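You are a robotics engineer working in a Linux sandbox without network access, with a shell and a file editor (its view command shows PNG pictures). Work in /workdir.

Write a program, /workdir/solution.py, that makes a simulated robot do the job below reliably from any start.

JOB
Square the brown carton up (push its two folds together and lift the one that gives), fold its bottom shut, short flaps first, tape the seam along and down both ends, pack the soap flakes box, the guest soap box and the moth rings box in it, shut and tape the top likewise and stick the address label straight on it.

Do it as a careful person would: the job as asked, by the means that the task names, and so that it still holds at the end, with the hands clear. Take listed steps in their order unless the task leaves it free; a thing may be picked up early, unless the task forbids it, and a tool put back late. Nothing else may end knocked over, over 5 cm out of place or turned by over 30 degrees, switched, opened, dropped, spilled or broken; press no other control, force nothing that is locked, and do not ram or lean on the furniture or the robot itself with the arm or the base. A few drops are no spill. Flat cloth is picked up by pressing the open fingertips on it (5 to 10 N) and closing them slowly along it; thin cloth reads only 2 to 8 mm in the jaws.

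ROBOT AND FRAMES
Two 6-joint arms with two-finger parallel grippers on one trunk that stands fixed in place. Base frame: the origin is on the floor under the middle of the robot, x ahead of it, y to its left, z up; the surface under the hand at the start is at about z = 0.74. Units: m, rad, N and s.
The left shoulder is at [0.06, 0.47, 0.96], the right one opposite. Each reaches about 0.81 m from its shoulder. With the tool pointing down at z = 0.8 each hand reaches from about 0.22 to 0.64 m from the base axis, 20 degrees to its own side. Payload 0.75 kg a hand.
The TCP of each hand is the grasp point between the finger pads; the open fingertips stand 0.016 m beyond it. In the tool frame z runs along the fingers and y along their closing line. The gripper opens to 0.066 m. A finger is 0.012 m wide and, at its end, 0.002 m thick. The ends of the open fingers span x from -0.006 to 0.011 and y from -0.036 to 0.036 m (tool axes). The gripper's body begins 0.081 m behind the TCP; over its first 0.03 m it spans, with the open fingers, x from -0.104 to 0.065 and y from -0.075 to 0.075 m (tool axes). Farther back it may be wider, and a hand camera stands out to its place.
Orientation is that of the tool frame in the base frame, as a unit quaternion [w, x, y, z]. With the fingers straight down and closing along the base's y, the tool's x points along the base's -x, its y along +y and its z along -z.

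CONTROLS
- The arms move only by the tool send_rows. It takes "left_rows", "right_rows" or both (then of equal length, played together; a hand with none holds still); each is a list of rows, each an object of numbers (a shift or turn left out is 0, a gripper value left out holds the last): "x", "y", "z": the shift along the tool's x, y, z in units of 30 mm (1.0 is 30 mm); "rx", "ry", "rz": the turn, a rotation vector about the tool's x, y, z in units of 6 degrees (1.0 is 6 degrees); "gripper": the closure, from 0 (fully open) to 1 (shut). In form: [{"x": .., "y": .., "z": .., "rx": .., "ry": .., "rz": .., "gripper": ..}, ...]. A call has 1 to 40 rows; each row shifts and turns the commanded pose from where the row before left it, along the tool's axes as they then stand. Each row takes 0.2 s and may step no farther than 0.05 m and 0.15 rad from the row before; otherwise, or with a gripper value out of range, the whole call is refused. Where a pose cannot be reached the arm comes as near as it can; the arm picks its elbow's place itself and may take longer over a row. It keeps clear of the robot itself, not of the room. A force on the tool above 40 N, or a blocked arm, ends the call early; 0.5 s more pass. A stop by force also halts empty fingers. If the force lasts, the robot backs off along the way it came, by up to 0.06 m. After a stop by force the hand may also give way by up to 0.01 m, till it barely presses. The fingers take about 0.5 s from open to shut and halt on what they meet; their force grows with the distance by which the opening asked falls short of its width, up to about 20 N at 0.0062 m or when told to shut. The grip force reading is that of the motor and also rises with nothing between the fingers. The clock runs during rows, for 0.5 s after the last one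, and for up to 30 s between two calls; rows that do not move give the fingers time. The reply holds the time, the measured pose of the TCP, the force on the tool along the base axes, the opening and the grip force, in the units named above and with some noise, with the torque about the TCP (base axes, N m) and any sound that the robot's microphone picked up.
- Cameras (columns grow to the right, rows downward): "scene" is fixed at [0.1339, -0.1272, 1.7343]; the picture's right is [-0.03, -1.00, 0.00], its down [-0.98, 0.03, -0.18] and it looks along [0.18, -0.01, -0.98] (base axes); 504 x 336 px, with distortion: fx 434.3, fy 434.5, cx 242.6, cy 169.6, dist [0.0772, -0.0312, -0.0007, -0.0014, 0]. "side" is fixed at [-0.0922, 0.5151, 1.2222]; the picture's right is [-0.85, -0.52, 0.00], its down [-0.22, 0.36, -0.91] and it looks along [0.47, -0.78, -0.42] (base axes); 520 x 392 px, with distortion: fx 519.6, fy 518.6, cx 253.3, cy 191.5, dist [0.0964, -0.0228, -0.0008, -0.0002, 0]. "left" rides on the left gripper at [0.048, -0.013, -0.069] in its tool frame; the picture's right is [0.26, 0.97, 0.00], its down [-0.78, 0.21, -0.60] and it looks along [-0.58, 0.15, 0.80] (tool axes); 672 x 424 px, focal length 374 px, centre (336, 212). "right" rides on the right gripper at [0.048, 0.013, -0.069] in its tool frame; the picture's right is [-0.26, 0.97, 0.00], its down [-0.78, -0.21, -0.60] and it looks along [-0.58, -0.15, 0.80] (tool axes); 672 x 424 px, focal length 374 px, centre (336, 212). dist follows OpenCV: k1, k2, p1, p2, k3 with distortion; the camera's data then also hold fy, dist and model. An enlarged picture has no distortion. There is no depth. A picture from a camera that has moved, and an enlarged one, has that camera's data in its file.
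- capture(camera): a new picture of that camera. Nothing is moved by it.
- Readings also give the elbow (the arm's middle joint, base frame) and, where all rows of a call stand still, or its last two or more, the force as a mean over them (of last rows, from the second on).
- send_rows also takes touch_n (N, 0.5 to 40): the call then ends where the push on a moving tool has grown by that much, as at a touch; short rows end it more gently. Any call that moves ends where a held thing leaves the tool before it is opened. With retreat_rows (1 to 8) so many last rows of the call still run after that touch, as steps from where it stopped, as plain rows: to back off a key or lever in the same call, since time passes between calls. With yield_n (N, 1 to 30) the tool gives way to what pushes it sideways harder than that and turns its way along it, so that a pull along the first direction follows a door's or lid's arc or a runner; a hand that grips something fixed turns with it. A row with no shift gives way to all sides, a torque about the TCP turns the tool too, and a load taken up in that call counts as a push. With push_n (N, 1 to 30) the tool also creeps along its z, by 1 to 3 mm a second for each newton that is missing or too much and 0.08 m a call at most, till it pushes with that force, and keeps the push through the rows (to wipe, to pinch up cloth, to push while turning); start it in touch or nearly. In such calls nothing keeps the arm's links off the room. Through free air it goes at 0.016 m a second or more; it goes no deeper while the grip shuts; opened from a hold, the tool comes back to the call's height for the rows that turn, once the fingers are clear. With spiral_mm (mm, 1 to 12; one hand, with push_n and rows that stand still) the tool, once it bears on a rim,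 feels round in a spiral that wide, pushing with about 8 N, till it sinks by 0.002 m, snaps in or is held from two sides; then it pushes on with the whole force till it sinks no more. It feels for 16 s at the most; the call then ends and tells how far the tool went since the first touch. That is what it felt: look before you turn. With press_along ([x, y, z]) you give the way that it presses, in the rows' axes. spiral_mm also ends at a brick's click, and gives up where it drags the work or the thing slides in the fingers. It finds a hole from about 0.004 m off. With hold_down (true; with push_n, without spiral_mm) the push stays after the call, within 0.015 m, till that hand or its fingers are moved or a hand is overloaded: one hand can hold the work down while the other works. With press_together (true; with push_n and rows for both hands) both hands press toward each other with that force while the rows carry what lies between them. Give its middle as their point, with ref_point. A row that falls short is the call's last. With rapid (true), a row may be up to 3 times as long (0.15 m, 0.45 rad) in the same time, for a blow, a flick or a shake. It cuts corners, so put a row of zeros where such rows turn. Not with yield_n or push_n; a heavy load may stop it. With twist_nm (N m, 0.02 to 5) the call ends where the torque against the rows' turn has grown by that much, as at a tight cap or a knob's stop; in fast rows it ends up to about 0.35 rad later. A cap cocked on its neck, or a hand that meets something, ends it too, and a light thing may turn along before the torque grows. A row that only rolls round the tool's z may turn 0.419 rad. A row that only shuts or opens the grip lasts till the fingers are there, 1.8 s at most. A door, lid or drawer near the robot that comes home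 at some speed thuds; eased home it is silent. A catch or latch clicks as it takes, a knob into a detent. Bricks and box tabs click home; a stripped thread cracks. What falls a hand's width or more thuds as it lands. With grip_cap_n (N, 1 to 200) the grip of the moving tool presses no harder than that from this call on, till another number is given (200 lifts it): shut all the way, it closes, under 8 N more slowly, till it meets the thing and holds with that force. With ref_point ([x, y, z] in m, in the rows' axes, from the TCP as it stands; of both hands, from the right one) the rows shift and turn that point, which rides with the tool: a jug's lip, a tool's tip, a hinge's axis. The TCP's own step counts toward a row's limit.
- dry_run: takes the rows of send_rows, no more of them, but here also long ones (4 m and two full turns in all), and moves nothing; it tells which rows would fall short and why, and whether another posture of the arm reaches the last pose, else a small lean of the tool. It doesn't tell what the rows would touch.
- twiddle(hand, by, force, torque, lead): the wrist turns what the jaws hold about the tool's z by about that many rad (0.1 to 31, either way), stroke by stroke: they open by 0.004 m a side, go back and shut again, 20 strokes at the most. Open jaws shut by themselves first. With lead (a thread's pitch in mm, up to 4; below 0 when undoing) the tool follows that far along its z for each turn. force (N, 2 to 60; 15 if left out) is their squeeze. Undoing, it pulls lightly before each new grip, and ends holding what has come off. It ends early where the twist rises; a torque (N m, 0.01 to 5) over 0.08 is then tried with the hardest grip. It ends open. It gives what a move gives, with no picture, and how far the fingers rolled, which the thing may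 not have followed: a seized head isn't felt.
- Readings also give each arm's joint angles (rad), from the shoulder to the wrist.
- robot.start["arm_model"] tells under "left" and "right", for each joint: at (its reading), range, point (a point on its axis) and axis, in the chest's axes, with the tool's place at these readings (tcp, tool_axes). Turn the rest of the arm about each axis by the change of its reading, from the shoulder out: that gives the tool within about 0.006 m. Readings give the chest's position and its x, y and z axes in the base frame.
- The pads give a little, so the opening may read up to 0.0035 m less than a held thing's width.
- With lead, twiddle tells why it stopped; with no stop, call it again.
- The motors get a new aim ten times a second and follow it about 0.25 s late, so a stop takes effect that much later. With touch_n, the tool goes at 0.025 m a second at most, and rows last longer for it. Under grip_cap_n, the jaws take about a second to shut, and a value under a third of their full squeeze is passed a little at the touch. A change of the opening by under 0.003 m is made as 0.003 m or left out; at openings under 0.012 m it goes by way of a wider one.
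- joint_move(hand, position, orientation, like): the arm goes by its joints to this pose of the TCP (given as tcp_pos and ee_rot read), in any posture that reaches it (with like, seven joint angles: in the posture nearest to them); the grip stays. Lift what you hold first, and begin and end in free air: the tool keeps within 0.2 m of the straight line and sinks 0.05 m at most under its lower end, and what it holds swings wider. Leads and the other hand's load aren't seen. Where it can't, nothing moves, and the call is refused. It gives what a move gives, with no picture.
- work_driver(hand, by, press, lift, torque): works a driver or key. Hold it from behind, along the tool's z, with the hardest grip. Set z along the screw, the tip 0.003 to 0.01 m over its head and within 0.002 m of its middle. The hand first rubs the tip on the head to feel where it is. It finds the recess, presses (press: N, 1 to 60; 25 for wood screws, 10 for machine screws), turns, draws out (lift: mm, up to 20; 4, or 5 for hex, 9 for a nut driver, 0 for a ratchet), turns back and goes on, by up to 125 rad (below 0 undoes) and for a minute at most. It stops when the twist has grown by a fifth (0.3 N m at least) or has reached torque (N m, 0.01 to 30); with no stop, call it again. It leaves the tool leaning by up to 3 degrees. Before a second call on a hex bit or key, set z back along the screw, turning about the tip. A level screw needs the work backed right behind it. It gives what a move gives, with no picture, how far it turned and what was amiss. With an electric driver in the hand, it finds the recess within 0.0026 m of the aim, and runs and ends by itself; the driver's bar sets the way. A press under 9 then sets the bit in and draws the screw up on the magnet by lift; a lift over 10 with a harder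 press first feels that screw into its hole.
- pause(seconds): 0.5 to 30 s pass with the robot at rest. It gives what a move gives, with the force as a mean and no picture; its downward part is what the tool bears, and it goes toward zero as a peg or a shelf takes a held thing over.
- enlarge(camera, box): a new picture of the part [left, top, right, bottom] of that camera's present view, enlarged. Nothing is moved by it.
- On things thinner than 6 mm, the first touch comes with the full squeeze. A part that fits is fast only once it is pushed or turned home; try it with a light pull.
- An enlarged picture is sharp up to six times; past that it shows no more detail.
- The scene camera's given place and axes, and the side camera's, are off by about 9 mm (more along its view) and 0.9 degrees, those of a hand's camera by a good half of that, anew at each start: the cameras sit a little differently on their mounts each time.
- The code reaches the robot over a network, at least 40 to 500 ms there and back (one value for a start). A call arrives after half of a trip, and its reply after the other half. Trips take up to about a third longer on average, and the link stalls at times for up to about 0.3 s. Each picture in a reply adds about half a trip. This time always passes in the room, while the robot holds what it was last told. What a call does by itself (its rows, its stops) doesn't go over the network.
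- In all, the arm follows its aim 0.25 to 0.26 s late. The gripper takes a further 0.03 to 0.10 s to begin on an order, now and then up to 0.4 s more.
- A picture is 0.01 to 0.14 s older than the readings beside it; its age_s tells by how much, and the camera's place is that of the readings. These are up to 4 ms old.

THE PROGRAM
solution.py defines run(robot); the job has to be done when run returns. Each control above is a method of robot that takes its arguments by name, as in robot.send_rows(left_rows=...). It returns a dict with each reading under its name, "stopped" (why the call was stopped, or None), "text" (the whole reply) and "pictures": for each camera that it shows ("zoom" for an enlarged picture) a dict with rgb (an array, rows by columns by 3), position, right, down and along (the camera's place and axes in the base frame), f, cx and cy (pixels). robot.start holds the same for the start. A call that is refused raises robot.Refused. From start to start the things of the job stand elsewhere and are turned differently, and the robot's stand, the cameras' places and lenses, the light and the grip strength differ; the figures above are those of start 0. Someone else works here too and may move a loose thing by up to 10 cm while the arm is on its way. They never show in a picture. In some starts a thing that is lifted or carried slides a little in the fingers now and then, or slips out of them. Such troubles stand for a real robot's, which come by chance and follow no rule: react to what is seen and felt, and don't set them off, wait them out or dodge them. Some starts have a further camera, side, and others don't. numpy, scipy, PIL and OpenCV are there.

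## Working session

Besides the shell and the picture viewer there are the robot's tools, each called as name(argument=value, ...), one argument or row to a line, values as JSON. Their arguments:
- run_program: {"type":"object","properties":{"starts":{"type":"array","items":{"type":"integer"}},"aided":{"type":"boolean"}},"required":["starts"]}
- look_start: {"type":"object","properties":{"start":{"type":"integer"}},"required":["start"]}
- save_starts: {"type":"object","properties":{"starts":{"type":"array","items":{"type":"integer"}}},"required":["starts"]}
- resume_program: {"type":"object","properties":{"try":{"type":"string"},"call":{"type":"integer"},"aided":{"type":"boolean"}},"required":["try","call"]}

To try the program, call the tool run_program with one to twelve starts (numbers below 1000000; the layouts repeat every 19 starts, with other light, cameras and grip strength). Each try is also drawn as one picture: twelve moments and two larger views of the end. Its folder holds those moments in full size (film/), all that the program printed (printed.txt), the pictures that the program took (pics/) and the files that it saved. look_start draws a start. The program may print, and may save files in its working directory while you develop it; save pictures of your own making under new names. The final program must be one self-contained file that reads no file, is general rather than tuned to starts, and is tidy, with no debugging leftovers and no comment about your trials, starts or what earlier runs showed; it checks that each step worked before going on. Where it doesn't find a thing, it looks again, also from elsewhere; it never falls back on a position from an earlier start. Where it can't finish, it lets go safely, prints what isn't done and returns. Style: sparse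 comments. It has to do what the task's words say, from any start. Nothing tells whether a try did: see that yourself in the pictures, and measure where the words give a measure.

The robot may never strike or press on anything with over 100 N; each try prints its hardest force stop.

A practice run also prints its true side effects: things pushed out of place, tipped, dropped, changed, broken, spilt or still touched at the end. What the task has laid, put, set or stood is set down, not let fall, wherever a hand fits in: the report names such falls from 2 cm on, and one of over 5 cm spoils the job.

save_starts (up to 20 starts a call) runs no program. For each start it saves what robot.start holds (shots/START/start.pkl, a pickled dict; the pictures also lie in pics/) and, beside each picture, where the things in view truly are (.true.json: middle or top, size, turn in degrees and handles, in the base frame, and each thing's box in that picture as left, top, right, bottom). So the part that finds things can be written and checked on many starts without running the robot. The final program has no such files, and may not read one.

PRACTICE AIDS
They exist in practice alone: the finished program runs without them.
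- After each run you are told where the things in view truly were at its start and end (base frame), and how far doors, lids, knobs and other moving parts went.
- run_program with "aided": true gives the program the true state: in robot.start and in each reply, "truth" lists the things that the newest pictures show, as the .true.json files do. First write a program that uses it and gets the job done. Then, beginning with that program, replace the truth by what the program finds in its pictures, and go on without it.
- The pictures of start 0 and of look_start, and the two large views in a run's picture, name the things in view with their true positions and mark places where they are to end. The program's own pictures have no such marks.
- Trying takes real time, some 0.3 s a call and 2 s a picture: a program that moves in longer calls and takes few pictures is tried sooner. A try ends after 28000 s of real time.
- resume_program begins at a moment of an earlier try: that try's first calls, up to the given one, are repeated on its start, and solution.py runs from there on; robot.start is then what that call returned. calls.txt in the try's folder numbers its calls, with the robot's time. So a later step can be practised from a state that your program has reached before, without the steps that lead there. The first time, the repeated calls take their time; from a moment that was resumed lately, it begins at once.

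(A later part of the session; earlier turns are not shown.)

```bash
cd /workdir && cat p/l_steps.py p/m_run.py
```

```text
# ---------------------------------------------------------------- the job

TRIES = 6


class Job(Worker):
    carton = property(lambda self: self.things['carton'])
    gun = property(lambda self: self.things['tape gun'])

    def __init__(self, robot):
        super().__init__(robot)
        self.noted, self.bare, self.gun_place, self.turned, self.pinch = {}, [], None, None, None

    def attempt(self, step, *arguments):
        """Does a step. After trouble the hands back off, all is looked at anew, and the step goes on from how things are."""
        for self.tries in range(TRIES):
            try:
                if self.tries:
                    self.recover()
                return step(*arguments)
            except (Trouble, self.arms.robot.Refused) as trouble:
                print(f'Try {self.tries + 1} of {TRIES}: {trouble}.')
        raise Trouble('every try failed')

    def recover(self):
        self.back_off()
        if not self.things:
            return
        self.rest(*HANDS)
        c = self.carton
        for thing in [c] if self.pinch else self.things.values():
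            if thing is c and self.turned:
                self.seek(c, [*c.variants(), self.turned] + [self.turned.but(lying=True)] * bool(self.turned.legs))
            elif not (thing is self.gun and self.held or self.still_near(thing)):
                self.seek(thing, thing.variants())
        self.turned = None
        if self.bare or min(c.near, c.far) < 75:
            self.inspect()
        self.arrange()

    def inspect(self):
        """Finds how the carton's walls and flaps stand, from above and from both sides."""
        c = self.carton
        self.rest(*HANDS)
        views, cover = self.look(c), self.cover(c)
        self.watch(c)
        views += self.look(c)
        c.become(best_fit(c.variants(), views, cover).thing if c.lying else fit_flaps(c, views, cover))

    def give_up(self):
        for action in (self.back_off, lambda: self.held and self.lay_gun(), lambda: self.rest(*HANDS)):
            try:
                action()
            except (Trouble, self.arms.robot.Refused) as trouble:
                print(trouble)

    def prepare(self):
        self.things, leaflet, (self.room.near_edge, self.room.left_edge) = survey(*self.calibrate())
        del self.room.things['unseen']
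        self.room.put('leaflet', leaflet)

    def has_moved(self, thing):
        return thing.name not in self.noted or thing.distance(self.noted[thing.name]) > 0.015

    def label(self):
        feeder = self.things['label feeder']
        return Label(x=feeder.x, y=feeder.y, z=feeder.z, yaw=feeder.yaw)

    def arrange(self):
        """Plans the carton's places among the gun and the feeder, and stands the boxes aside, the easiest first."""
        room, neighbours = self.room, [self.gun_place or self.gun, self.things['label feeder']]
        if any(map(self.has_moved, neighbours)):
            self.update()
            room.put('tape gun', neighbours[0].bulk())
            for name in BOXES:
                room.put(name, NOTHING)
            self.plan = plan_places(room, self.carton, self.label())
            self.noted = {thing.name: thing.but() for thing in neighbours}
        pack = self.plan['top'].thing
        boxes = [box for name, box in self.things.items() if name in BOXES and not self.carton.holds(box)]

        def ease(box, hand='left'):
            return rate(room, Stroke(park_box, hand, box, box))
        while any(map(self.has_moved, boxes)):
            self.update()
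            box = max(filter(self.has_moved, boxes), key=ease)
            if ease(box) < min(ease(box, 'right') - 0.005, 0) and not self.held:
                spot = relay_spot(room, box)
                self.handle(Stroke(park_box, 'right', box, spot), spot)
                self.check(box)
            later = [Stroke(pack_box, 'left', other, pack) for other in boxes if not self.has_moved(other)]
            rate_all(room, later)
            busy = joined([swept(later), *(swept(self.plan[name].needs) for name in self.plan if name not in ('label', 'top tape'))])
            spot = parking_spot(room, box, pack, busy)
            self.handle(Stroke(park_box, 'left', box, spot), spot)
            self.check(box)
            self.noted[box.name] = box.but()

    def handle(self, stroke, target):
        arms, hand, box = self.arms, stroke.hand, stroke.things[0]
        self.ready(stroke)
        self.check(box)
        self.do('near', stroke)
        self.check(box)
        self.do('around', stroke, step=0.01)
        arms.grip(hand, 0, grip_cap_n=12)
        for phase, step in dict(lift=0.025, go=0.025, over=0.02, above=0.015, down=0.004).items():
            if not self.grips(hand, box.size[0]):
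                raise Trouble(f'the {box.name} is not in the hand')
            if not arms.move({hand: stroke[phase]}, step, 0.12) and self.grips(hand, box.size[0]):
                here, (lifted,), (gripped,) = arms.goal(hand), stroke['lift'], stroke['around']
                self.move({hand: [raised(here, lifted[0][2] - here[0][2]), lifted, raised(gripped, 0.015)]}, 0.015)
                self.do('around', stroke, step=0.004)
                raise Trouble(f'the {box.name} met something on its way')
        arms.grip(hand, box.size[0] + 0.008)
        self.perform(stroke, out=0.01, away=0.025)
        box.become(target)

    def bring(self, name, needs):
        """Moves the carton to its planned place, unless it has room enough where it is."""
        c, room, place = self.carton, self.room, self.plan[name]
        for enough in (0.009, 0.006, 0.003, 0, -0.004):
            self.update()
            if rate_all(room, needs(c)) >= min(enough, place.slack - 0.004):
                return
            target = c.but(x=place.thing.x, y=place.thing.y, yaw=place.thing.yaw)
            if c.lying and c.wall > 75 or enough < 0.009 and c.distance(target) < 0.005:
                return
            if c.lying:
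                way = needs_to_shift(room, slide, HANDS, c, target)
                direct = rate_all(room, way) if c.wall < 6 else -1
                if direct < 0.002:
                    wish = target.but(y=(c.y + target.y) / 2 if c.wall < 6 else target.y, yaw=c.yaw)
                    detour = best_place(room, wish, lambda via: needs_to_shift(room, slide, HANDS, via.but(wall=2), target.but(wall=2))
                                        + needs_to_shift(room, tow, ['right' if c.y < 0 else 'left'], c, via), 0)
                    way = detour.needs[-1:] if detour.slack > direct + 0.003 else way
            else:
                ways = [(0, (carry, HANDS))] + [(0.006, (drag, [hand])) for hand in HANDS if min(c.near, c.far) > 25]
                way = best_of(room, ways, lambda way: needs_to_shift(room, *way, c, target)).needs
            self.shift([need for need in way if isinstance(need, Stroke)])
        raise Trouble('the carton does not come to its place')

    def shift(self, strokes):
        """Carries out strokes that take the carton somewhere."""
        c, steps = self.carton, dict(near=0.022, down=0.004, press=0.004, clamp=0.005, lift=0.008, go=0.016, lower=0.004, free=0.008)
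        target = [thing for thing in strokes[0].things if isinstance(thing, Carton)][-1]
        self.ready(*strokes)
        self.check(c)
        self.turned = target if (target.lying, target.legs) != (c.lying, c.legs) else None
        for phase in list(strokes[0].phases())[1:]:
            self.do(phase, *strokes, step=steps.get(phase, 0.02), turn=0.105)
            if phase == 'down':
                self.clear_table(strokes)
            if phase == 'clamp' and strokes[0].make is carry:
                self.tighten(strokes)
        c.become(target)
        self.look(c)
        self.turned = None

    def clear_table(self, strokes):
        """Raises fingertips that bear on the table, where they would stick."""
        for stroke in strokes:
            push = self.arms.force(stroke.hand)[2]
            if push > 7:
                stroke.variant = dict(stroke.variant, ease=0.0001 * (push + 3))
                self.do('down', stroke)

    def tighten(self, strokes):
        for squeeze in (-0.0038, -0.0055, -0.007, -0.0085):
            if (self.arms.force('left') - self.arms.force('right'))[1] > 2 * 23:
                break
            for stroke in strokes:
                stroke.variant = dict(stroke.variant, squeeze=squeeze)
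            self.do('clamp', *strokes)

    def square(self):
        """Opens the flat carton and holds it square until a short flap is folded in."""
        arms, c = self.arms, self.carton
        if c.wall > 75 and c.left > 25:
            return
        via, end = self.plan['stand'].thing, self.plan['bottom'].thing
        self.bring('square', lambda c: needs_to_square(self.room, c) + needs_to_carry(c.but(wall=85, left=45), via, end, 90))
        left, right = both = Stroke(stop_fold, 'left', c), Stroke(lift_fold, 'right', c)
        self.ready(*both)
        self.check(c)
        self.perform(*both, near=0.02, down=0.004, squeeze=0.005)
        for one, other in zip(left['open'], right['open']):
            arms.correct('left', Z)
            arms.correct('right', c.ex)
            self.move({'left': [one], 'right': [other]}, 0.008)
        arms.relax()
        ease = 0
        for i in range(0, len(left['upright']), 2):
            self.move({'left': left['upright'][i:i + 2], 'right': [raised(pose, ease) for pose in right['upright'][i:i + 2]]}, 0.012)
            ease += 0.0005 * max(arms.force('right')[2] - 16, 0)
            if arms.force('right') @ c.ex > 28:
                raise Trouble('the carton does not open')
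        c.wall = 90
        self.do('away', left, step=0.015)
        self.check(c)
        stroke = Stroke(brace, 'left', c)
        self.ready(stroke, busy=['right'])
        self.perform(stroke, near=0.02, fold=0.009, away=0.02)
        self.perform(right, lift=0.008, away=0.02)
        c.become(c, wall=84, left=44)
        self.look(c)
        if c.wall < 75:
            raise Trouble('the carton does not stay square')

    def stand(self):
        if self.carton.lying:
            self.shift(clamping(self.carton, self.plan['stand'].thing, self.plan['bottom'].thing, 90))

    def shut(self, place):
        """Folds the short flaps, keeps them down, and folds the long ones over them."""
        c, self.bare = self.carton, ['right', 'left']
        if min(c.near, c.far) > 30 and min(c.left, c.right) > 70:
            return
        self.bring(place, lambda c: needs_to_shut(self.room, c))
        span = self.fold_shorts()
        self.fold_near_flap()
        hold = Stroke(hold_long, 'left', c)
        self.ready(hold, busy=['right'])
        self.check(c)
        self.perform(hold, near=0.012, fold=0.008)
        c.near = 90
        self.do('away', span, step=0.012)
        push = Stroke(push_long, 'right', c)
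        self.ready(push, busy=['left'])
        self.check(c)
        self.perform(push, near=0.02, fold=0.008)
        self.do('away', hold, push, step=0.012)
        c.become(c, near=50, far=45, left=87, right=87)
        self.inspect()
        if min(c.near, c.far) < 30 or min(c.left, c.right) < 70:
            raise Trouble('the flaps stand open')

    def fold_shorts(self):
        c = self.carton
        left, right = both = Stroke(hold_short, 'left', c), Stroke(span_shorts, 'right', c)
        self.ready(*both)
        self.check(c)
        self.do('near', *both)
        if c.left > 30:
            self.perform(left, half=0.008, fold=0.008)
            c.become(c, wall=88, left=90)
            self.check(c)
            both = [right]
        self.perform(*both, half=0.008, fold=0.008)
        c.become(c, wall=90, left=90, right=90)
        if c.legs:
            self.check(c)
        self.do('span', right, step=0.005, turn=0.05)
        self.do('away', left, step=0.012)
        return right

    def fold_near_flap(self):
        arms, c = self.arms, self.carton
        pinch = Stroke(pinch_long, 'left', c)
        self.ready(pinch, busy=['right'])
        if fit_flaps(c, self.check(c), self.cover(c), ['left']).left < 70:
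            raise Trouble('the left flap is not held down')
        self.perform(pinch, near=0.02, around=0.015)
        arms.grip('left', 0)
        self.do('fold', pinch, step=0.008, turn=0.14)
        if arms.opening('left') > 0.012:
            raise Trouble('the long flap jams on a short one')
        self.do('back', pinch, step=0.01, turn=0.14)
        arms.grip('left', 0.03)
        self.do('away', pinch)
        c.near = 36

    def tape(self, place):
        """Lays two strips that overlap in the middle of the seam, and each again if it is not seen afterwards."""
        c = self.carton
        if self.gun_place and not self.held:
            self.return_gun()
        while self.bare:
            if self.held:
                self.steady_gun()
                if self.held.z > 0.032 or rate_all(self.room, needs_to_tape(self.room, c)) < -0.004:
                    self.lay_gun()
            if not self.held:
                self.bring(place, lambda c: needs_to_tape(self.room, c))
                self.take_gun()
                self.steady_gun()
            self.tape_right() if self.bare[0] == 'right' else self.tape_left()
            del self.bare[0]
        self.return_gun()
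        self.watch(c)
        self.bare = bare_ends(c, self.look(c))
        if self.bare:
            raise Trouble(f'tape is missing on the {" and ".join(self.bare)}')

    def take_gun(self):
        arms, gun = self.arms, self.gun
        stroke = Stroke(take_gun, 'right', gun)
        self.ready(stroke)
        self.check(gun)
        self.do('near', stroke)
        self.check(gun)
        self.gun_place = self.gun_place or gun.but()
        self.do('around', stroke, step=0.012)
        arms.grip('right', 0)
        self.held = HeldGun(z=0.016)
        arms.load['right'] = self.held.load()
        self.do('lift', stroke, step=0.025)
        self.do('hang', stroke, turn=0.08)

    def measure_gun(self):
        """Finds how the gun sits in the hand, which the scene camera sees while it leans."""
        arms, held = self.arms, self.held
        if not self.grips('right', GUN_HANDLE):
            raise Trouble('the tape gun is not in the hand')
        self.ready(Stroke(show_gun, 'right', self.carton, held))
        arms.pause()
        arms.load['right'], held.tool = NOTHING, arms.pose('right')
        views = self.views_of(held, 0.07)
        guesses = [held.but(x=0, z=z, swing=swing, give=-3) for z in sweep(0.016, 0.046, 0.01) for swing in sweep(-30, 30, 5)]
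        fits = [fit for guess in guesses if (fit := refine(guess, views, held.doubts)).share > 0.3]
        if fits:
            # The gun seldom slides, and only outward.
            seen = max(fits, key=lambda fit: fit.share - min(7 * abs(fit.thing.z - held.z), 0.1)).thing
            held.become(seen, give=0, z=max(seen.z, held.z - 0.001))
        arms.load['right'] = held.load()
        if not fits:
            raise Trouble('the tape gun is not to be seen in the hand')

    def steady_gun(self):
        self.measure_gun()
        if abs(self.held.swing) > 12:
            stroke = Stroke(align_gun, 'right', self.gun, self.held)
            self.ready(stroke)
            self.do('tilt', stroke, turn=0.08)
            self.held.swing = 0
            self.measure_gun()

    def lay_gun(self):
        arms = self.arms
        self.steady_gun()
        self.gun.become(self.gun_place, flipped=False)
        stroke = Stroke(lay_gun, 'right', self.gun, self.held.swing, self.held.z - 0.014)
        self.ready(stroke)
        self.perform(stroke, near=0.02, touch=0.004, lay=0.022)
        arms.grip('right', OPEN)
        arms.load['right'], self.held = NOTHING, None
        self.do('away', stroke)
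        self.look(self.gun)

    def fetch_gun(self):
        """Tows a fallen gun until it lies where it can be taken."""
        gun, home, leaflet = self.gun, self.gun_place, self.room.things['leaflet'][0]
        # If it lies where the leaflet stood, it has pushed that back.
        while gaps(gun.bulk()[None], leaflet).min() < 0:
            leaflet[:, 0] += 0.01 * X
        for near in (0.15, 0.25, 0.35, 1, 1):
            self.update()
            if norm(gun.at() - home.at()) < near and rate(self.room, Stroke(take_gun, 'right', gun)) > -0.004:
                return
            stroke = towing(self.room, gun, home)
            self.ready(stroke)
            self.check(gun)
            self.perform(stroke, near=0.02, press=0.005, go=0.014, away=0.02)
            gun.become(stroke.things[1])
            if not self.still_near(gun):
                self.seek(gun, gun.variants())

    def return_gun(self):
        for _ in range(3):
            if self.held:
                self.lay_gun()
            if self.gun.distance(self.gun_place) < 0.03 and not self.gun.flipped and abs(wrap(self.gun.yaw - self.gun_place.yaw)) < 18:
                self.gun_place = None
                return
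            self.fetch_gun()
            self.take_gun()
        raise Trouble('the tape gun does not come back to its place')

    def tape_right(self):
        arms, c = self.arms, self.carton
        hold, roll = Stroke(hold_end, 'left', c), Stroke(tape_right, 'right', c, self.held)
        self.ready(hold)
        self.check(c)
        self.perform(hold, near=0.02, press=0.008)
        c.become(c.flaps(90, 89))
        self.check(c)
        self.ready(roll, busy=['left'])
        self.do('near', roll)
        free = arms.lag('right', self.held.roller())
        self.do('press', roll, step=0.004)
        # The less the carton holds the roller back, the deeper it has to press.
        roll.variant = dict(press=0.012 + np.clip(0.0135 - (arms.lag('right', self.held.roller()) - free)[2], 0, 0.006))
        self.perform(roll, top=0.009, edge=0.008)
        arms.heard, opening = '', arms.opening('right')
        for i, pose in enumerate(roll['land']):
            stuck = 'rip' in arms.heard
            self.move({'right': [pose]}, 0.004)
            if stuck or arms.opening('right') > opening + 0.0006:
                break
        self.move({'right': [roll['wall'][-1 - i]]}, 0.006)
        self.do('away', roll, step=0.015)
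        self.do('away', hold, step=0.015)
        c.become(best_fit([c, c.flaps(88, 50)], self.look(c), self.cover(c)).thing)
        if min(c.near, c.far) < 75:
            raise Trouble('the tape does not hold the flaps')

    def tape_left(self):
        c = self.carton
        hold, roll = Stroke(hold_edge, 'left', c), Stroke(tape_left, 'right', c, self.held, enough=0.004)
        self.ready(hold)
        self.check(c)
        self.perform(hold, near=0.02, press=0.005)
        self.ready(roll, busy=['left'])
        self.perform(roll, near=0.015, press=0.004, wall=0.006, edge=0.005, land=0.005, top=0.009, away=0.015)
        self.do('away', hold, step=0.012)
        self.look(c)

    def turn_over(self):
        via, end = self.plan['turn over'].thing, self.plan['top'].thing
        if self.carton.lying:
            self.shift(clamping(self.carton, self.plan['stand'].thing, end, 90))
        elif not self.carton.legs:
            self.bring('turn over', lambda c: needs_to_carry(c, via, end, 180))
            self.shift(clamping(self.carton, via, end, 180))

    def spread(self):
        """Bends the top flaps outward, so that the hand fits in between them."""
        c = self.carton
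        self.bring('top', lambda c: needs_to_pack(self.room, c))
        for make, rests in ((spread_short, dict(left=-26, right=-26)), (spread_long, dict(near=-22, far=-22))):
            if max(getattr(c, side) for side in rests) > -14:
                both = [Stroke(make, hand, c) for hand in HANDS]
                self.ready(*both)
                self.check(c)
                self.perform(*both, near=0.02, enter=0.012, bend=0.008, away=0.018)
                c.become(c, **rests)
                self.look(c)
        if max(getattr(c, side) for side in SIDES) > -14:
            raise Trouble('the top flaps do not stay open')

    def pack(self, name):
        box, c = self.things[name], self.carton
        if not c.holds(box):
            self.check(c)
            if rate(self.room, Stroke(pack_box, 'left', box, c)) < -0.002:
                self.bring('top', lambda c: [Stroke(pack_box, 'left', box, c)])
            self.handle(Stroke(pack_box, 'left', box, c), packed(box, c))
            self.rest('left')
            self.check(box)
        del self.things[name], self.room.things[name]

    def peel_label(self):
        arms, c = self.arms, self.carton
        self.pinch, arms.load['left'] = None, NOTHING
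        self.rest('left')
        self.look(self.things['label feeder'])
        label = self.label()
        self.bring('label', lambda c: needs_to_label(self.room, c, label))
        take = Stroke(take_label, 'left', label, c.but())
        self.ready(take)
        self.check(c)
        self.check(label)
        self.do('near', take)
        self.check(label)
        self.do('around', take, step=0.008)
        arms.grip('left', 0)
        self.pinch, arms.load['left'] = take, solid(0.055 * Z, (0.05, 0.002, 0.05))
        self.perform(take, peel=0.008, go=0.02)

    def lay_label(self):
        """Lays the label's far end on the carton, and sets it right while it still lies loose. Gives its place."""
        c, take, aim = self.carton, self.pinch, self.pinch.things[1]
        self.look(c)
        aim.become(c)
        spot, seen = label_spot(c), label_spot(c)
        for last in (False, False, True):
            self.move({'left': take['go'][-1:]})
            self.do('lay', take, step=0.008)
            self.look(seen)
            if last or seen.distance(spot) < 0.01 and abs(seen.yaw - spot.yaw) < 2.5:
                return seen
            aim.yaw += spot.yaw - seen.yaw
            aim.x, aim.y = (spot.at() + rot(Z, spot.yaw - seen.yaw) @ (aim.at() - seen.at()))[:2]
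            seen.become(spot)

    def find_label(self):
        self.watch(self.carton)
        self.look(self.carton)
        seen = label_spot(self.carton)
        self.look(seen)
        return seen

    def stick_label(self):
        arms = self.arms
        if not self.pinch or self.still_near(self.label()):
            self.peel_label()
        elif len(arms.load['left']):
            self.room.travel('left', self.pinch.path[-1])
        press = Stroke(press_label, 'right', self.carton, self.lay_label() if len(arms.load['left']) else self.find_label())
        self.ready(press, busy=['left'] * len(arms.load['left']))
        for i in range(4):
            self.perform(press, **{f'above {i}': 0.015, f'press {i}': 0.004})
            if len(arms.load['left']):
                arms.grip('left', 0.007)
                arms.load['left'] = NOTHING
                self.perform(self.pinch, out=0.005, away=0.02)
            self.do(f'lift {i}', press, step=0.008)
        self.do('away', press)

    def check_label(self):
        c, seen = self.carton, self.find_label()
        if abs(seen.yaw - label_spot(c).yaw) > 6 or not all(c.holds(Thing(x=x, y=y)) for x, y, _ in corners(seen.solids())[0]):
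            raise RuntimeError('it is not straight on the carton')

    def steps(self):
        return [('find the things', self.prepare), ('stand the boxes aside', self.arrange),
                ('square the carton up', self.square), ('stand it on its head', self.stand),
                ('fold the bottom shut', self.shut, 'bottom'), ('tape the bottom', self.tape, 'bottom tape'),
                ('turn the carton over', self.turn_over), ('spread the top flaps', self.spread),
                *((f'pack the {name}', self.pack, name) for name in BOXES),
                ('fold the top shut', self.shut, 'top'), ('tape the top', self.tape, 'top tape'),
                ('stick the label on', self.stick_label), ('check the label', self.check_label),
                ('take the hands away', self.rest, *HANDS)]


def run(robot):
    job = Job(robot)
    steps = job.steps()
    for done, (what, step, *arguments) in enumerate(steps):
        try:
            job.attempt(step, *arguments)
        except Exception as error:
            print(f'Could not {what}: {error}.\nNot done: ' + '; '.join(name for name, *_ in steps[done:]))
            return job.give_up()
    print('The carton is packed, taped and labelled.')
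```

```bash
cd /workdir && cat p/k_job.py p/e_things.py
```

```text
# ---------------------------------------------------------------- looking and moving on purpose

class Worker:
    """Keeps track of the things and carries out strokes."""

    def __init__(self, robot):
        self.arms = Arms(robot)
        self.room, self.eyes = Room(self.arms), Eyes(self.arms)
        self.things, self.held, self.tries = {}, None, 0

    def rest(self, *hands):
        """Takes hands high up beside their shoulders, out of the way."""
        self.update()
        for hand in hands:
            places = [vec(waist, -0.2, 1.35, 0, 1.9, waist) for waist in (-0.25, 0, 0.25)]
            self.room.travel(hand, max(places, key=lambda q: min(self.room.slack(hand, q[None], self.arms.tool_shape(hand)), 0.01)))

    def scan(self, hand, count):
        """Pictures of the table from well-spread postures."""
        random, goals, views = self.room.random, [], []
        while len(goals) < count:
            eye = random.uniform((0.15, -0.05, 1.0), (0.42, 0.4, 1.2)) * [1, -SIDE[hand], 1]
            target = vec(random.uniform(0.38, 0.6), 0.4 * eye[1] + random.uniform(-0.25, 0.1), 0.78)
            for q in postures(hand, [looking(hand, eye, target, rot(Z, random.uniform(0, 360)) @ X)])[:1]:
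                if abs(q[0, 3]) < 2 and q[0, 4] > 0.3 and q[0, 1] > -0.35 and self.room.slack(hand, q, hand_shape(hand, OPEN)) > 0.02:
                    goals.append(q[0])
        while goals:
            self.room.travel(hand, goals.pop(np.argmin(norm((goals - self.arms.aim[hand]) * LEVER))))
            self.arms.pause()
            views.append(self.eyes.take(hand))
        self.rest(hand)
        return views

    def calibrate(self):
        """Finds the errors of the joints and cameras; gives the calibrated views and the points seen in them."""
        arms, room, eyes = self.arms, self.room, self.eyes
        room.put('unseen', joined([block((0.17, -1, 0.7), (1, 1, 0.84)), block((0.5, -0.6, 0.7), (1, 0.3, 1.02))]), 0.03)
        if 'side' in eyes.fixed:
            room.put('side camera', solid(eyes.stated('side')[0], (0.02, 0.02, 0.02)), 0.015)
        self.rest(*HANDS)
        views = [view for name in eyes.fixed for view in eyes.quarters(name)]
        for count in (11, 6, 6):
            views += self.scan('right', count) + self.scan('left', count)
            fix, points, support = calibrate(views)
            if min(support['left'], support['right'], 8 * support['scene']) >= 500:
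                break
        arms.pause()
        views += [eyes.take(hand) for hand in HANDS]
        eyes.fix = fix
        eyes.white = {name: table_tint([view for view in views if view.name == name]) for name in fix}
        for hand in HANDS:
            arms.aim[hand] = arms.aim[hand] + fix[hand][6:] - arms.offset[hand]
            arms.offset[hand] = fix[hand][6:]
        for view in views:
            view.eye, view.axes = camera_pose(view.name, view.given, fix[view.name])
            view.white = eyes.white[view.name]
        return [view for view in views if view.name != 'side'], points

    def update(self):
        for name, thing in self.things.items():
            self.room.put(name, thing.bulk(), 0.015 if name in BOXES else 0.025)
        if self.held:
            self.room.put(self.held.name, NOTHING)

    def cover(self, thing):
        return joined(other.solids() for name, other in self.things.items()
                      if name != thing.name and not (self.held and name == self.held.name))

    def views_of(self, thing, border):
        """New pictures from all cameras that have a thing in sight."""
        self.arms.pause()
        points = corners(grown(thing.solids(), border)).reshape(-1, 3)
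        views = [self.eyes.around('scene', points)]
        for hand in HANDS:
            eye, axes = camera_pose(hand, self.arms.read_joints(hand), self.eyes.fix[hand])
            local = (points - eye) @ axes
            if ((np.abs(local[:, :2]) < local[:, 2:] * [0.85, 0.53]).all(1) & (local[:, 2] < 0.55)).mean() > 0.2:
                views.append(self.eyes.take(hand))
        return [view for view in views if view]

    def look(self, thing):
        """Fits a thing to new pictures, if need be to wider ones. Gives the pictures."""
        for border in (0.018, 0.13):
            views = self.views_of(thing, border)
            fit = locate(thing, views, self.cover(thing))
            if fit.share > 0.45:
                thing.become(fit.thing)
                self.update()
                return views
        raise Trouble(f'the {thing.name} is not to be seen')

    def check(self, thing):
        before = thing.but()
        views = self.look(thing)
        if thing.distance(before) > 0.025:
            raise Trouble(f'the {thing.name} has moved')
        return views

    def free_hands(self):
        return [hand for hand in HANDS if not len(self.arms.load[hand])]

    def watch(self, thing):
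        self.update()
        for hand in self.free_hands():
            stroke = Stroke(watch, hand, thing)
            if rate(self.room, stroke) > 0:
                self.ready(stroke)

    def still_near(self, thing):
        """Looks for a thing about its last place, from afar and then from close by."""
        for close in (False, True):
            if close:
                self.watch(thing)
            fit = locate(thing, self.views_of(thing, 0.1), self.cover(thing))
            if fit.share > 0.7:
                thing.become(fit.thing)
                return True

    def seek(self, thing, variants):
        """Looks for a thing all over the table, from more and more places."""
        views, cover = [], self.cover(thing)
        for spots in ((), (0.42, -0.5), (0.1, -0.2)):
            for y in spots:
                self.watch(thing.but(x=0.38, y=y))
                self.arms.pause()
                views += map(self.eyes.take, self.free_hands())
            self.rest(*HANDS)
            self.arms.pause()
            views += self.eyes.quarters('scene')
            guess, share, _ = find(variants, views, 45, cover)
            if share > 0.35:
                self.watch(guess)
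                fit = best_fit([guess, *guess.variants()], self.views_of(guess, 0.03), cover)
                if fit.share > 0.55:
                    return thing.become(fit.thing)
        raise Trouble(f'the {thing.name} is lost')

    def back_off(self):
        """Lets go of all but the tape gun, and draws the hands back along their fingers and upward."""
        arms = self.arms
        arms.relax()
        if self.held and not self.grips('right', GUN_HANDLE):
            self.held, arms.load['right'] = None, NOTHING
        self.update()
        for hand in reversed(HANDS):
            if arms.unsure[hand]:
                arms.swing(hand, arms.joints(hand))
            if hand in self.free_hands() and arms.opening(hand) > arms.width[hand] + 0.002:
                arms.grip(hand, min(arms.opening(hand) + 0.012, OPEN), grip_cap_n=200)
            pose, ways = arms.goal(hand), itertools.product((0.035, 0.018, 0), (0.06, 0.03))
            for back, up in ways if self.room.slack(hand, arms.aim[hand][None], arms.tool_shape(hand)) < 0.02 else ():
                track = [moved(pose, -back * pose[1][:, 2] + rise * Z) for rise in (0.003, up)]
                q = nearest_posture(hand, track, arms.aim[hand])
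                if q is not None and joint_room(q - arms.offset[hand]) > -0.02:
                    self.move({hand: track}, 0.008)
                    break

    def grips(self, hand, width):
        return abs(self.arms.opening(hand) + 0.001 - width) < 0.007

    def ready(self, *strokes, busy=()):
        """Brings hands to the starts of their strokes, and an idle hand out of their way."""
        arms, room = self.arms, self.room
        self.update()
        for stroke in strokes:
            if rate(room, stroke) < max(-0.009 - 0.005 * self.tries, -0.02):
                raise Trouble(f'no room for the {stroke.hand} hand to work')
        waiting = [hand for hand in HANDS if hand not in busy]
        for stroke in strokes:
            hand, other = stroke.hand, OTHER[stroke.hand]
            waiting.remove(hand)
            path = stroke.path if len(strokes) == 1 else stroke.path[:1]
            if other in waiting and gaps(arm_shape(hand, thinned(path), stroke.tool()), arms.shape(other)).min() < 0.045:
                self.rest(other)
            if not len(arms.load[hand]) and arms.width[hand] != stroke.make.width:
                arms.grip(hand, stroke.make.width, grip_cap_n=200)
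            room.travel(hand, stroke.path[0])

    def perform(self, *strokes, **steps):
        """Carries out the named phases, each in steps of the given length."""
        for phase, step in steps.items():
            self.do(phase, *strokes, step=step)

    def do(self, phase, *strokes, step=0.02, turn=0.12):
        self.move({stroke.hand: stroke[phase] for stroke in strokes}, step, turn)

    def move(self, tracks, step=0.02, turn=0.12):
        if not self.arms.move(tracks, step, turn):
            raise Trouble('a hand was stopped')


# ---------------------------------------------------------------- models of the things

# A colour is a hue relative to the table's, the range of its strength, and the range of its brightness.
CARD = (0.19, 0.24, (0.75, 2.5), (-2.2, 0.4))
RED = (0.94, 0.0, (0.55, 1.3), (-2.2, 0.2))
ORANGE = (0.38, 0.65, (0.7, 1.4), (-2, 0.2))
WHITE = (-0.02, -0.06, (0, 1.5), (0.16, 1))
DARK = (-0.08, -0.12, (0, 2), (-3, -0.8))
BOXES = {'soap flakes box': ((0.05, 0.085, 0.06), (-0.37, -0.52, (0.6, 1.7), (-2, 0.3))),
         'guest soap box': ((0.045, 0.075, 0.04), (0.36, -0.22, (0.6, 1.7), (-2, 0.4))),
         'moth rings box': ((0.048, 0.048, 0.062), (-0.45, 0.29, (0.55, 1.7), (-2, 0.3)))}
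LENGTH, WIDTH, HEIGHT, FLAP, BOARD = 0.21, 0.15, 0.096, 0.0755, 0.003
SIDES = {'near': -Y, 'right': X, 'far': Y, 'left': -X}
PLACE = dict(x=0.008, y=0.008, yaw=4)


class Thing:
    """A model that can be fitted to pictures: a shape(), a colour for each of its solids, a place and a turn.

    z is the level of what it stands on, height that of its origin above it; doubts are the values that a look may change.
    """
    x = y = yaw = height = 0.0
    z, doubts = TABLE, PLACE

    def __init__(self, **values):
        vars(self).update(values)

    def but(self, **values):
        return type(self)(**{**vars(self), **values})

    def become(self, other, **values):
        vars(self).update(vars(other), **values)

    @property
    def axes(self):
        return np.array([self.ex, self.ey, Z]).T

    @property
    def ex(self):
        return vec(cos(self.yaw), sin(self.yaw), 0)

    @property
    def ey(self):
        return vec(-sin(self.yaw), cos(self.yaw), 0)

    def at(self, x=0.0, y=0.0, z=0.0):
        return vec(self.x, self.y, self.z + self.height) + self.axes @ vec(x, y, z)

    def solids(self):
        return placed(self.shape(), self.at(), self.axes)

    def bulk(self):
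        return self.solids()

    def screen(self):
        """Parts that are not fitted but hide others."""
        return NOTHING

    def middle(self):
        return self.solids()[:, 0].mean(0)

    def distance(self, other):
        return norm(corners(self.solids()) - corners(other.solids())).mean()

    def variants(self):
        """How the thing may lie when it has to be looked for anew."""
        return [self]

    def towards(self, other, share):
        return self.but(**{key: getattr(self, key) + share * (getattr(other, key) - getattr(self, key))
                           for key in ('x', 'y', 'yaw')})


class Box(Thing):
    """Its x runs across the faces by which it is gripped."""

    def shape(self):
        return solid(self.size[2] / 2 * Z, vec(*self.size) / 2)

    def variants(self):
        sizes = dict.fromkeys((*sorted(np.delete(self.size, up)), self.size[up]) for up in (2, 1, 0))
        return [self.but(size=size, yaw=self.yaw + turn, height=0.0) for size in sizes for turn in (0, 90)]


class Label(Thing):
    name, colours, height = 'address label', [WHITE], 0.075

    def shape(self):
        return solid(0 * Z, (0.0382, 0.0575, 0.0002))


class Feeder(Label):
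    """With the label on it, which juts out along -y."""
    name, colours = 'label feeder', [WHITE, DARK]

    def shape(self):
        return joined([super().shape(), block((-0.059, -0.0236, -0.0005), (0.059, 0.0828, -0.075))])


def disc(centre, radius, half, n):
    return joined(solid(centre, (radius, radius * math.tan(math.pi / 2 / n), half), rot(Z, 180 * k / n)) for k in range(n))


GUN_HANDLE = 0.023


class Gun(Thing):
    """Its origin is the middle of the handle; x points ahead, and the roller lies toward -y unless it is flipped over."""
    name, colours, flipped = 'tape gun', [RED] + [ORANGE] * 6 + [RED] * 4, False
    HANDLE, ROLL, ROLLER = solid(0 * Z, (0.0643, 0.0096, 0.0143)), vec(0.1238, 0.0275, 0), vec(0.229, -0.035, 0)
    SHAPE = joined([HANDLE, disc(ROLL, 0.052, 0.024, 6), disc(ROLL, 0.0355, 0.025, 4)])
    BULK = joined([HANDLE, disc(ROLL, 0.052, 0.029, 4), solid(vec(0.187, -0.021, 0), (0.057, 0.014, 0.029), rot(Z, -18))])

    @property
    def height(self):
        return 0.023 if self.flipped else 0.029

    def shape(self):
        return placed(self.SHAPE, 0 * Z, rot(X, 180 * self.flipped))

    def bulk(self):
        return placed(self.BULK, self.at(), self.axes @ rot(X, 180 * self.flipped))

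    def roll_top(self):
        return self.at(self.ROLL[0], self.ROLL[1] * (1 - 2 * self.flipped), 0.025)

    def screen(self):
        return placed(block((0.028, -0.031, 0.026), (0.16, 0.025, 0.028)), self.at(), self.axes) if self.flipped else NOTHING

    def variants(self):
        return [self.but(yaw=yaw, flipped=flipped) for flipped in (False, True) for yaw in range(-150, 181, 30)]


class HeldGun(Gun):
    """The gun hanging from the right hand: x, y, z are in the tool's frame; it swings about y and gives about x."""
    z = swing = give = 0.0
    tool, doubts = (0 * Z, np.eye(3)), dict(x=0.002, z=0.005, swing=4, give=2)

    def in_hand(self):
        return vec(self.x, self.y, self.z), rot(Y, -self.swing) @ rot(X, -self.give) @ rot(Y, -90)

    def roller(self):
        origin, turn = self.in_hand()
        return origin + turn @ self.ROLLER

    def load(self):
        return placed(self.BULK, *self.in_hand())

    def solids(self):
        return placed(placed(self.shape(), *self.in_hand()), *self.tool)


@functools.lru_cache(64)
def carton_shape(lying, wall, legs, *flaps):
    slant = vec(cos(wall), sin(wall), 0)
    first = vec(-LENGTH / 2, BOARD, 0) if lying else -LENGTH / 2 * X - WIDTH / 2 * slant
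    folds = [first, first + LENGTH * X, first + LENGTH * X + WIDTH * slant, first + WIDTH * slant, first]
    upper = HEIGHT / 2 if lying else 0
    parts = []
    for side, flap, a, b in zip(SIDES, flaps, folds, folds[1:]):
        along, long = unit(b - a), side in ('near', 'far')
        out, half = cross(along, Z), norm(b - a) / 2
        middle = (a + b) / 2 + out * BOARD / 2 + (upper - HEIGHT / 2) * Z
        parts.append(solid(middle, (half + BOARD * long, BOARD / 2, HEIGHT / 2), np.column_stack([along, out, Z])))
        for up, angle in ((Z, flap), (-Z, legs)):
            way = up * cos(angle) - out * sin(angle)
            hinge = middle + up * (HEIGHT / 2 - (0 if long else 0.0035))
            parts.append(solid(hinge + way * FLAP / 2, (half - 0.001, BOARD / 2, FLAP / 2),
                               np.column_stack([along, cross(way, along), way])))
    return placed(joined(parts), 0 * Z, rot(X, 90 * lying))


class Carton(Thing):
    """x points to the right. Lying, the origin is on the table under the lowest wall; standing, amid the upper opening.

    The named flaps are those of the end being worked on, from 0 (straight on) to 90 (folded); legs are the other four.
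    """
    name, colours = 'carton', [CARD] * 12
    lying, wall, legs = True, 2.0, 0.0
    near = right = far = left = 0.0

    @property
    def height(self):
        return 0 if self.lying else 0.098 if self.legs else 0.172

    @property
    def doubts(self):
        if self.lying:
            return PLACE if self.wall < 6 else dict(PLACE, wall=5, left=8) if self.wall > 70 else dict(PLACE, wall=5)
        return dict(PLACE, wall=3, **dict.fromkeys(SIDES, 8))

    def variants(self):
        if self.legs or not self.lying:
            return [self]
        return [self.but(wall=wall, left=44 * (wall == 84)) for wall in (2, 12, 25, 38, 50, 65, 84)]

    def shape(self):
        return carton_shape(self.lying, self.wall, self.legs, self.near, self.right, self.far, self.left)

    def screen(self):
        return solid(self.at(z=-0.065), (0.104, 0.074, 0.03), self.axes) if self.legs and not self.lying else NOTHING

    def flaps(self, shorts, longs):
        return self.but(left=shorts, right=shorts, near=longs, far=longs)

    def holds(self, thing):
        return not self.lying and (np.abs((thing.at() - self.at()) @ self.axes)[:2] < (LENGTH / 2, WIDTH / 2)).all()

    def out(self, side):
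        return self.axes @ SIDES[side]

    def on_flap(self, side, angle, reach, off=0.0):
        """A point of a flap's outer face at a fold angle, reach from the crease and off above the face."""
        half, drop = ((WIDTH + BOARD) / 2, 0) if side in ('near', 'far') else ((LENGTH + BOARD) / 2, 0.0035)
        off += 0.0017
        return (self.at(z=reach * cos(angle) + off * sin(angle) - drop)
                + self.out(side) * (half - reach * sin(angle) + off * cos(angle)))
```

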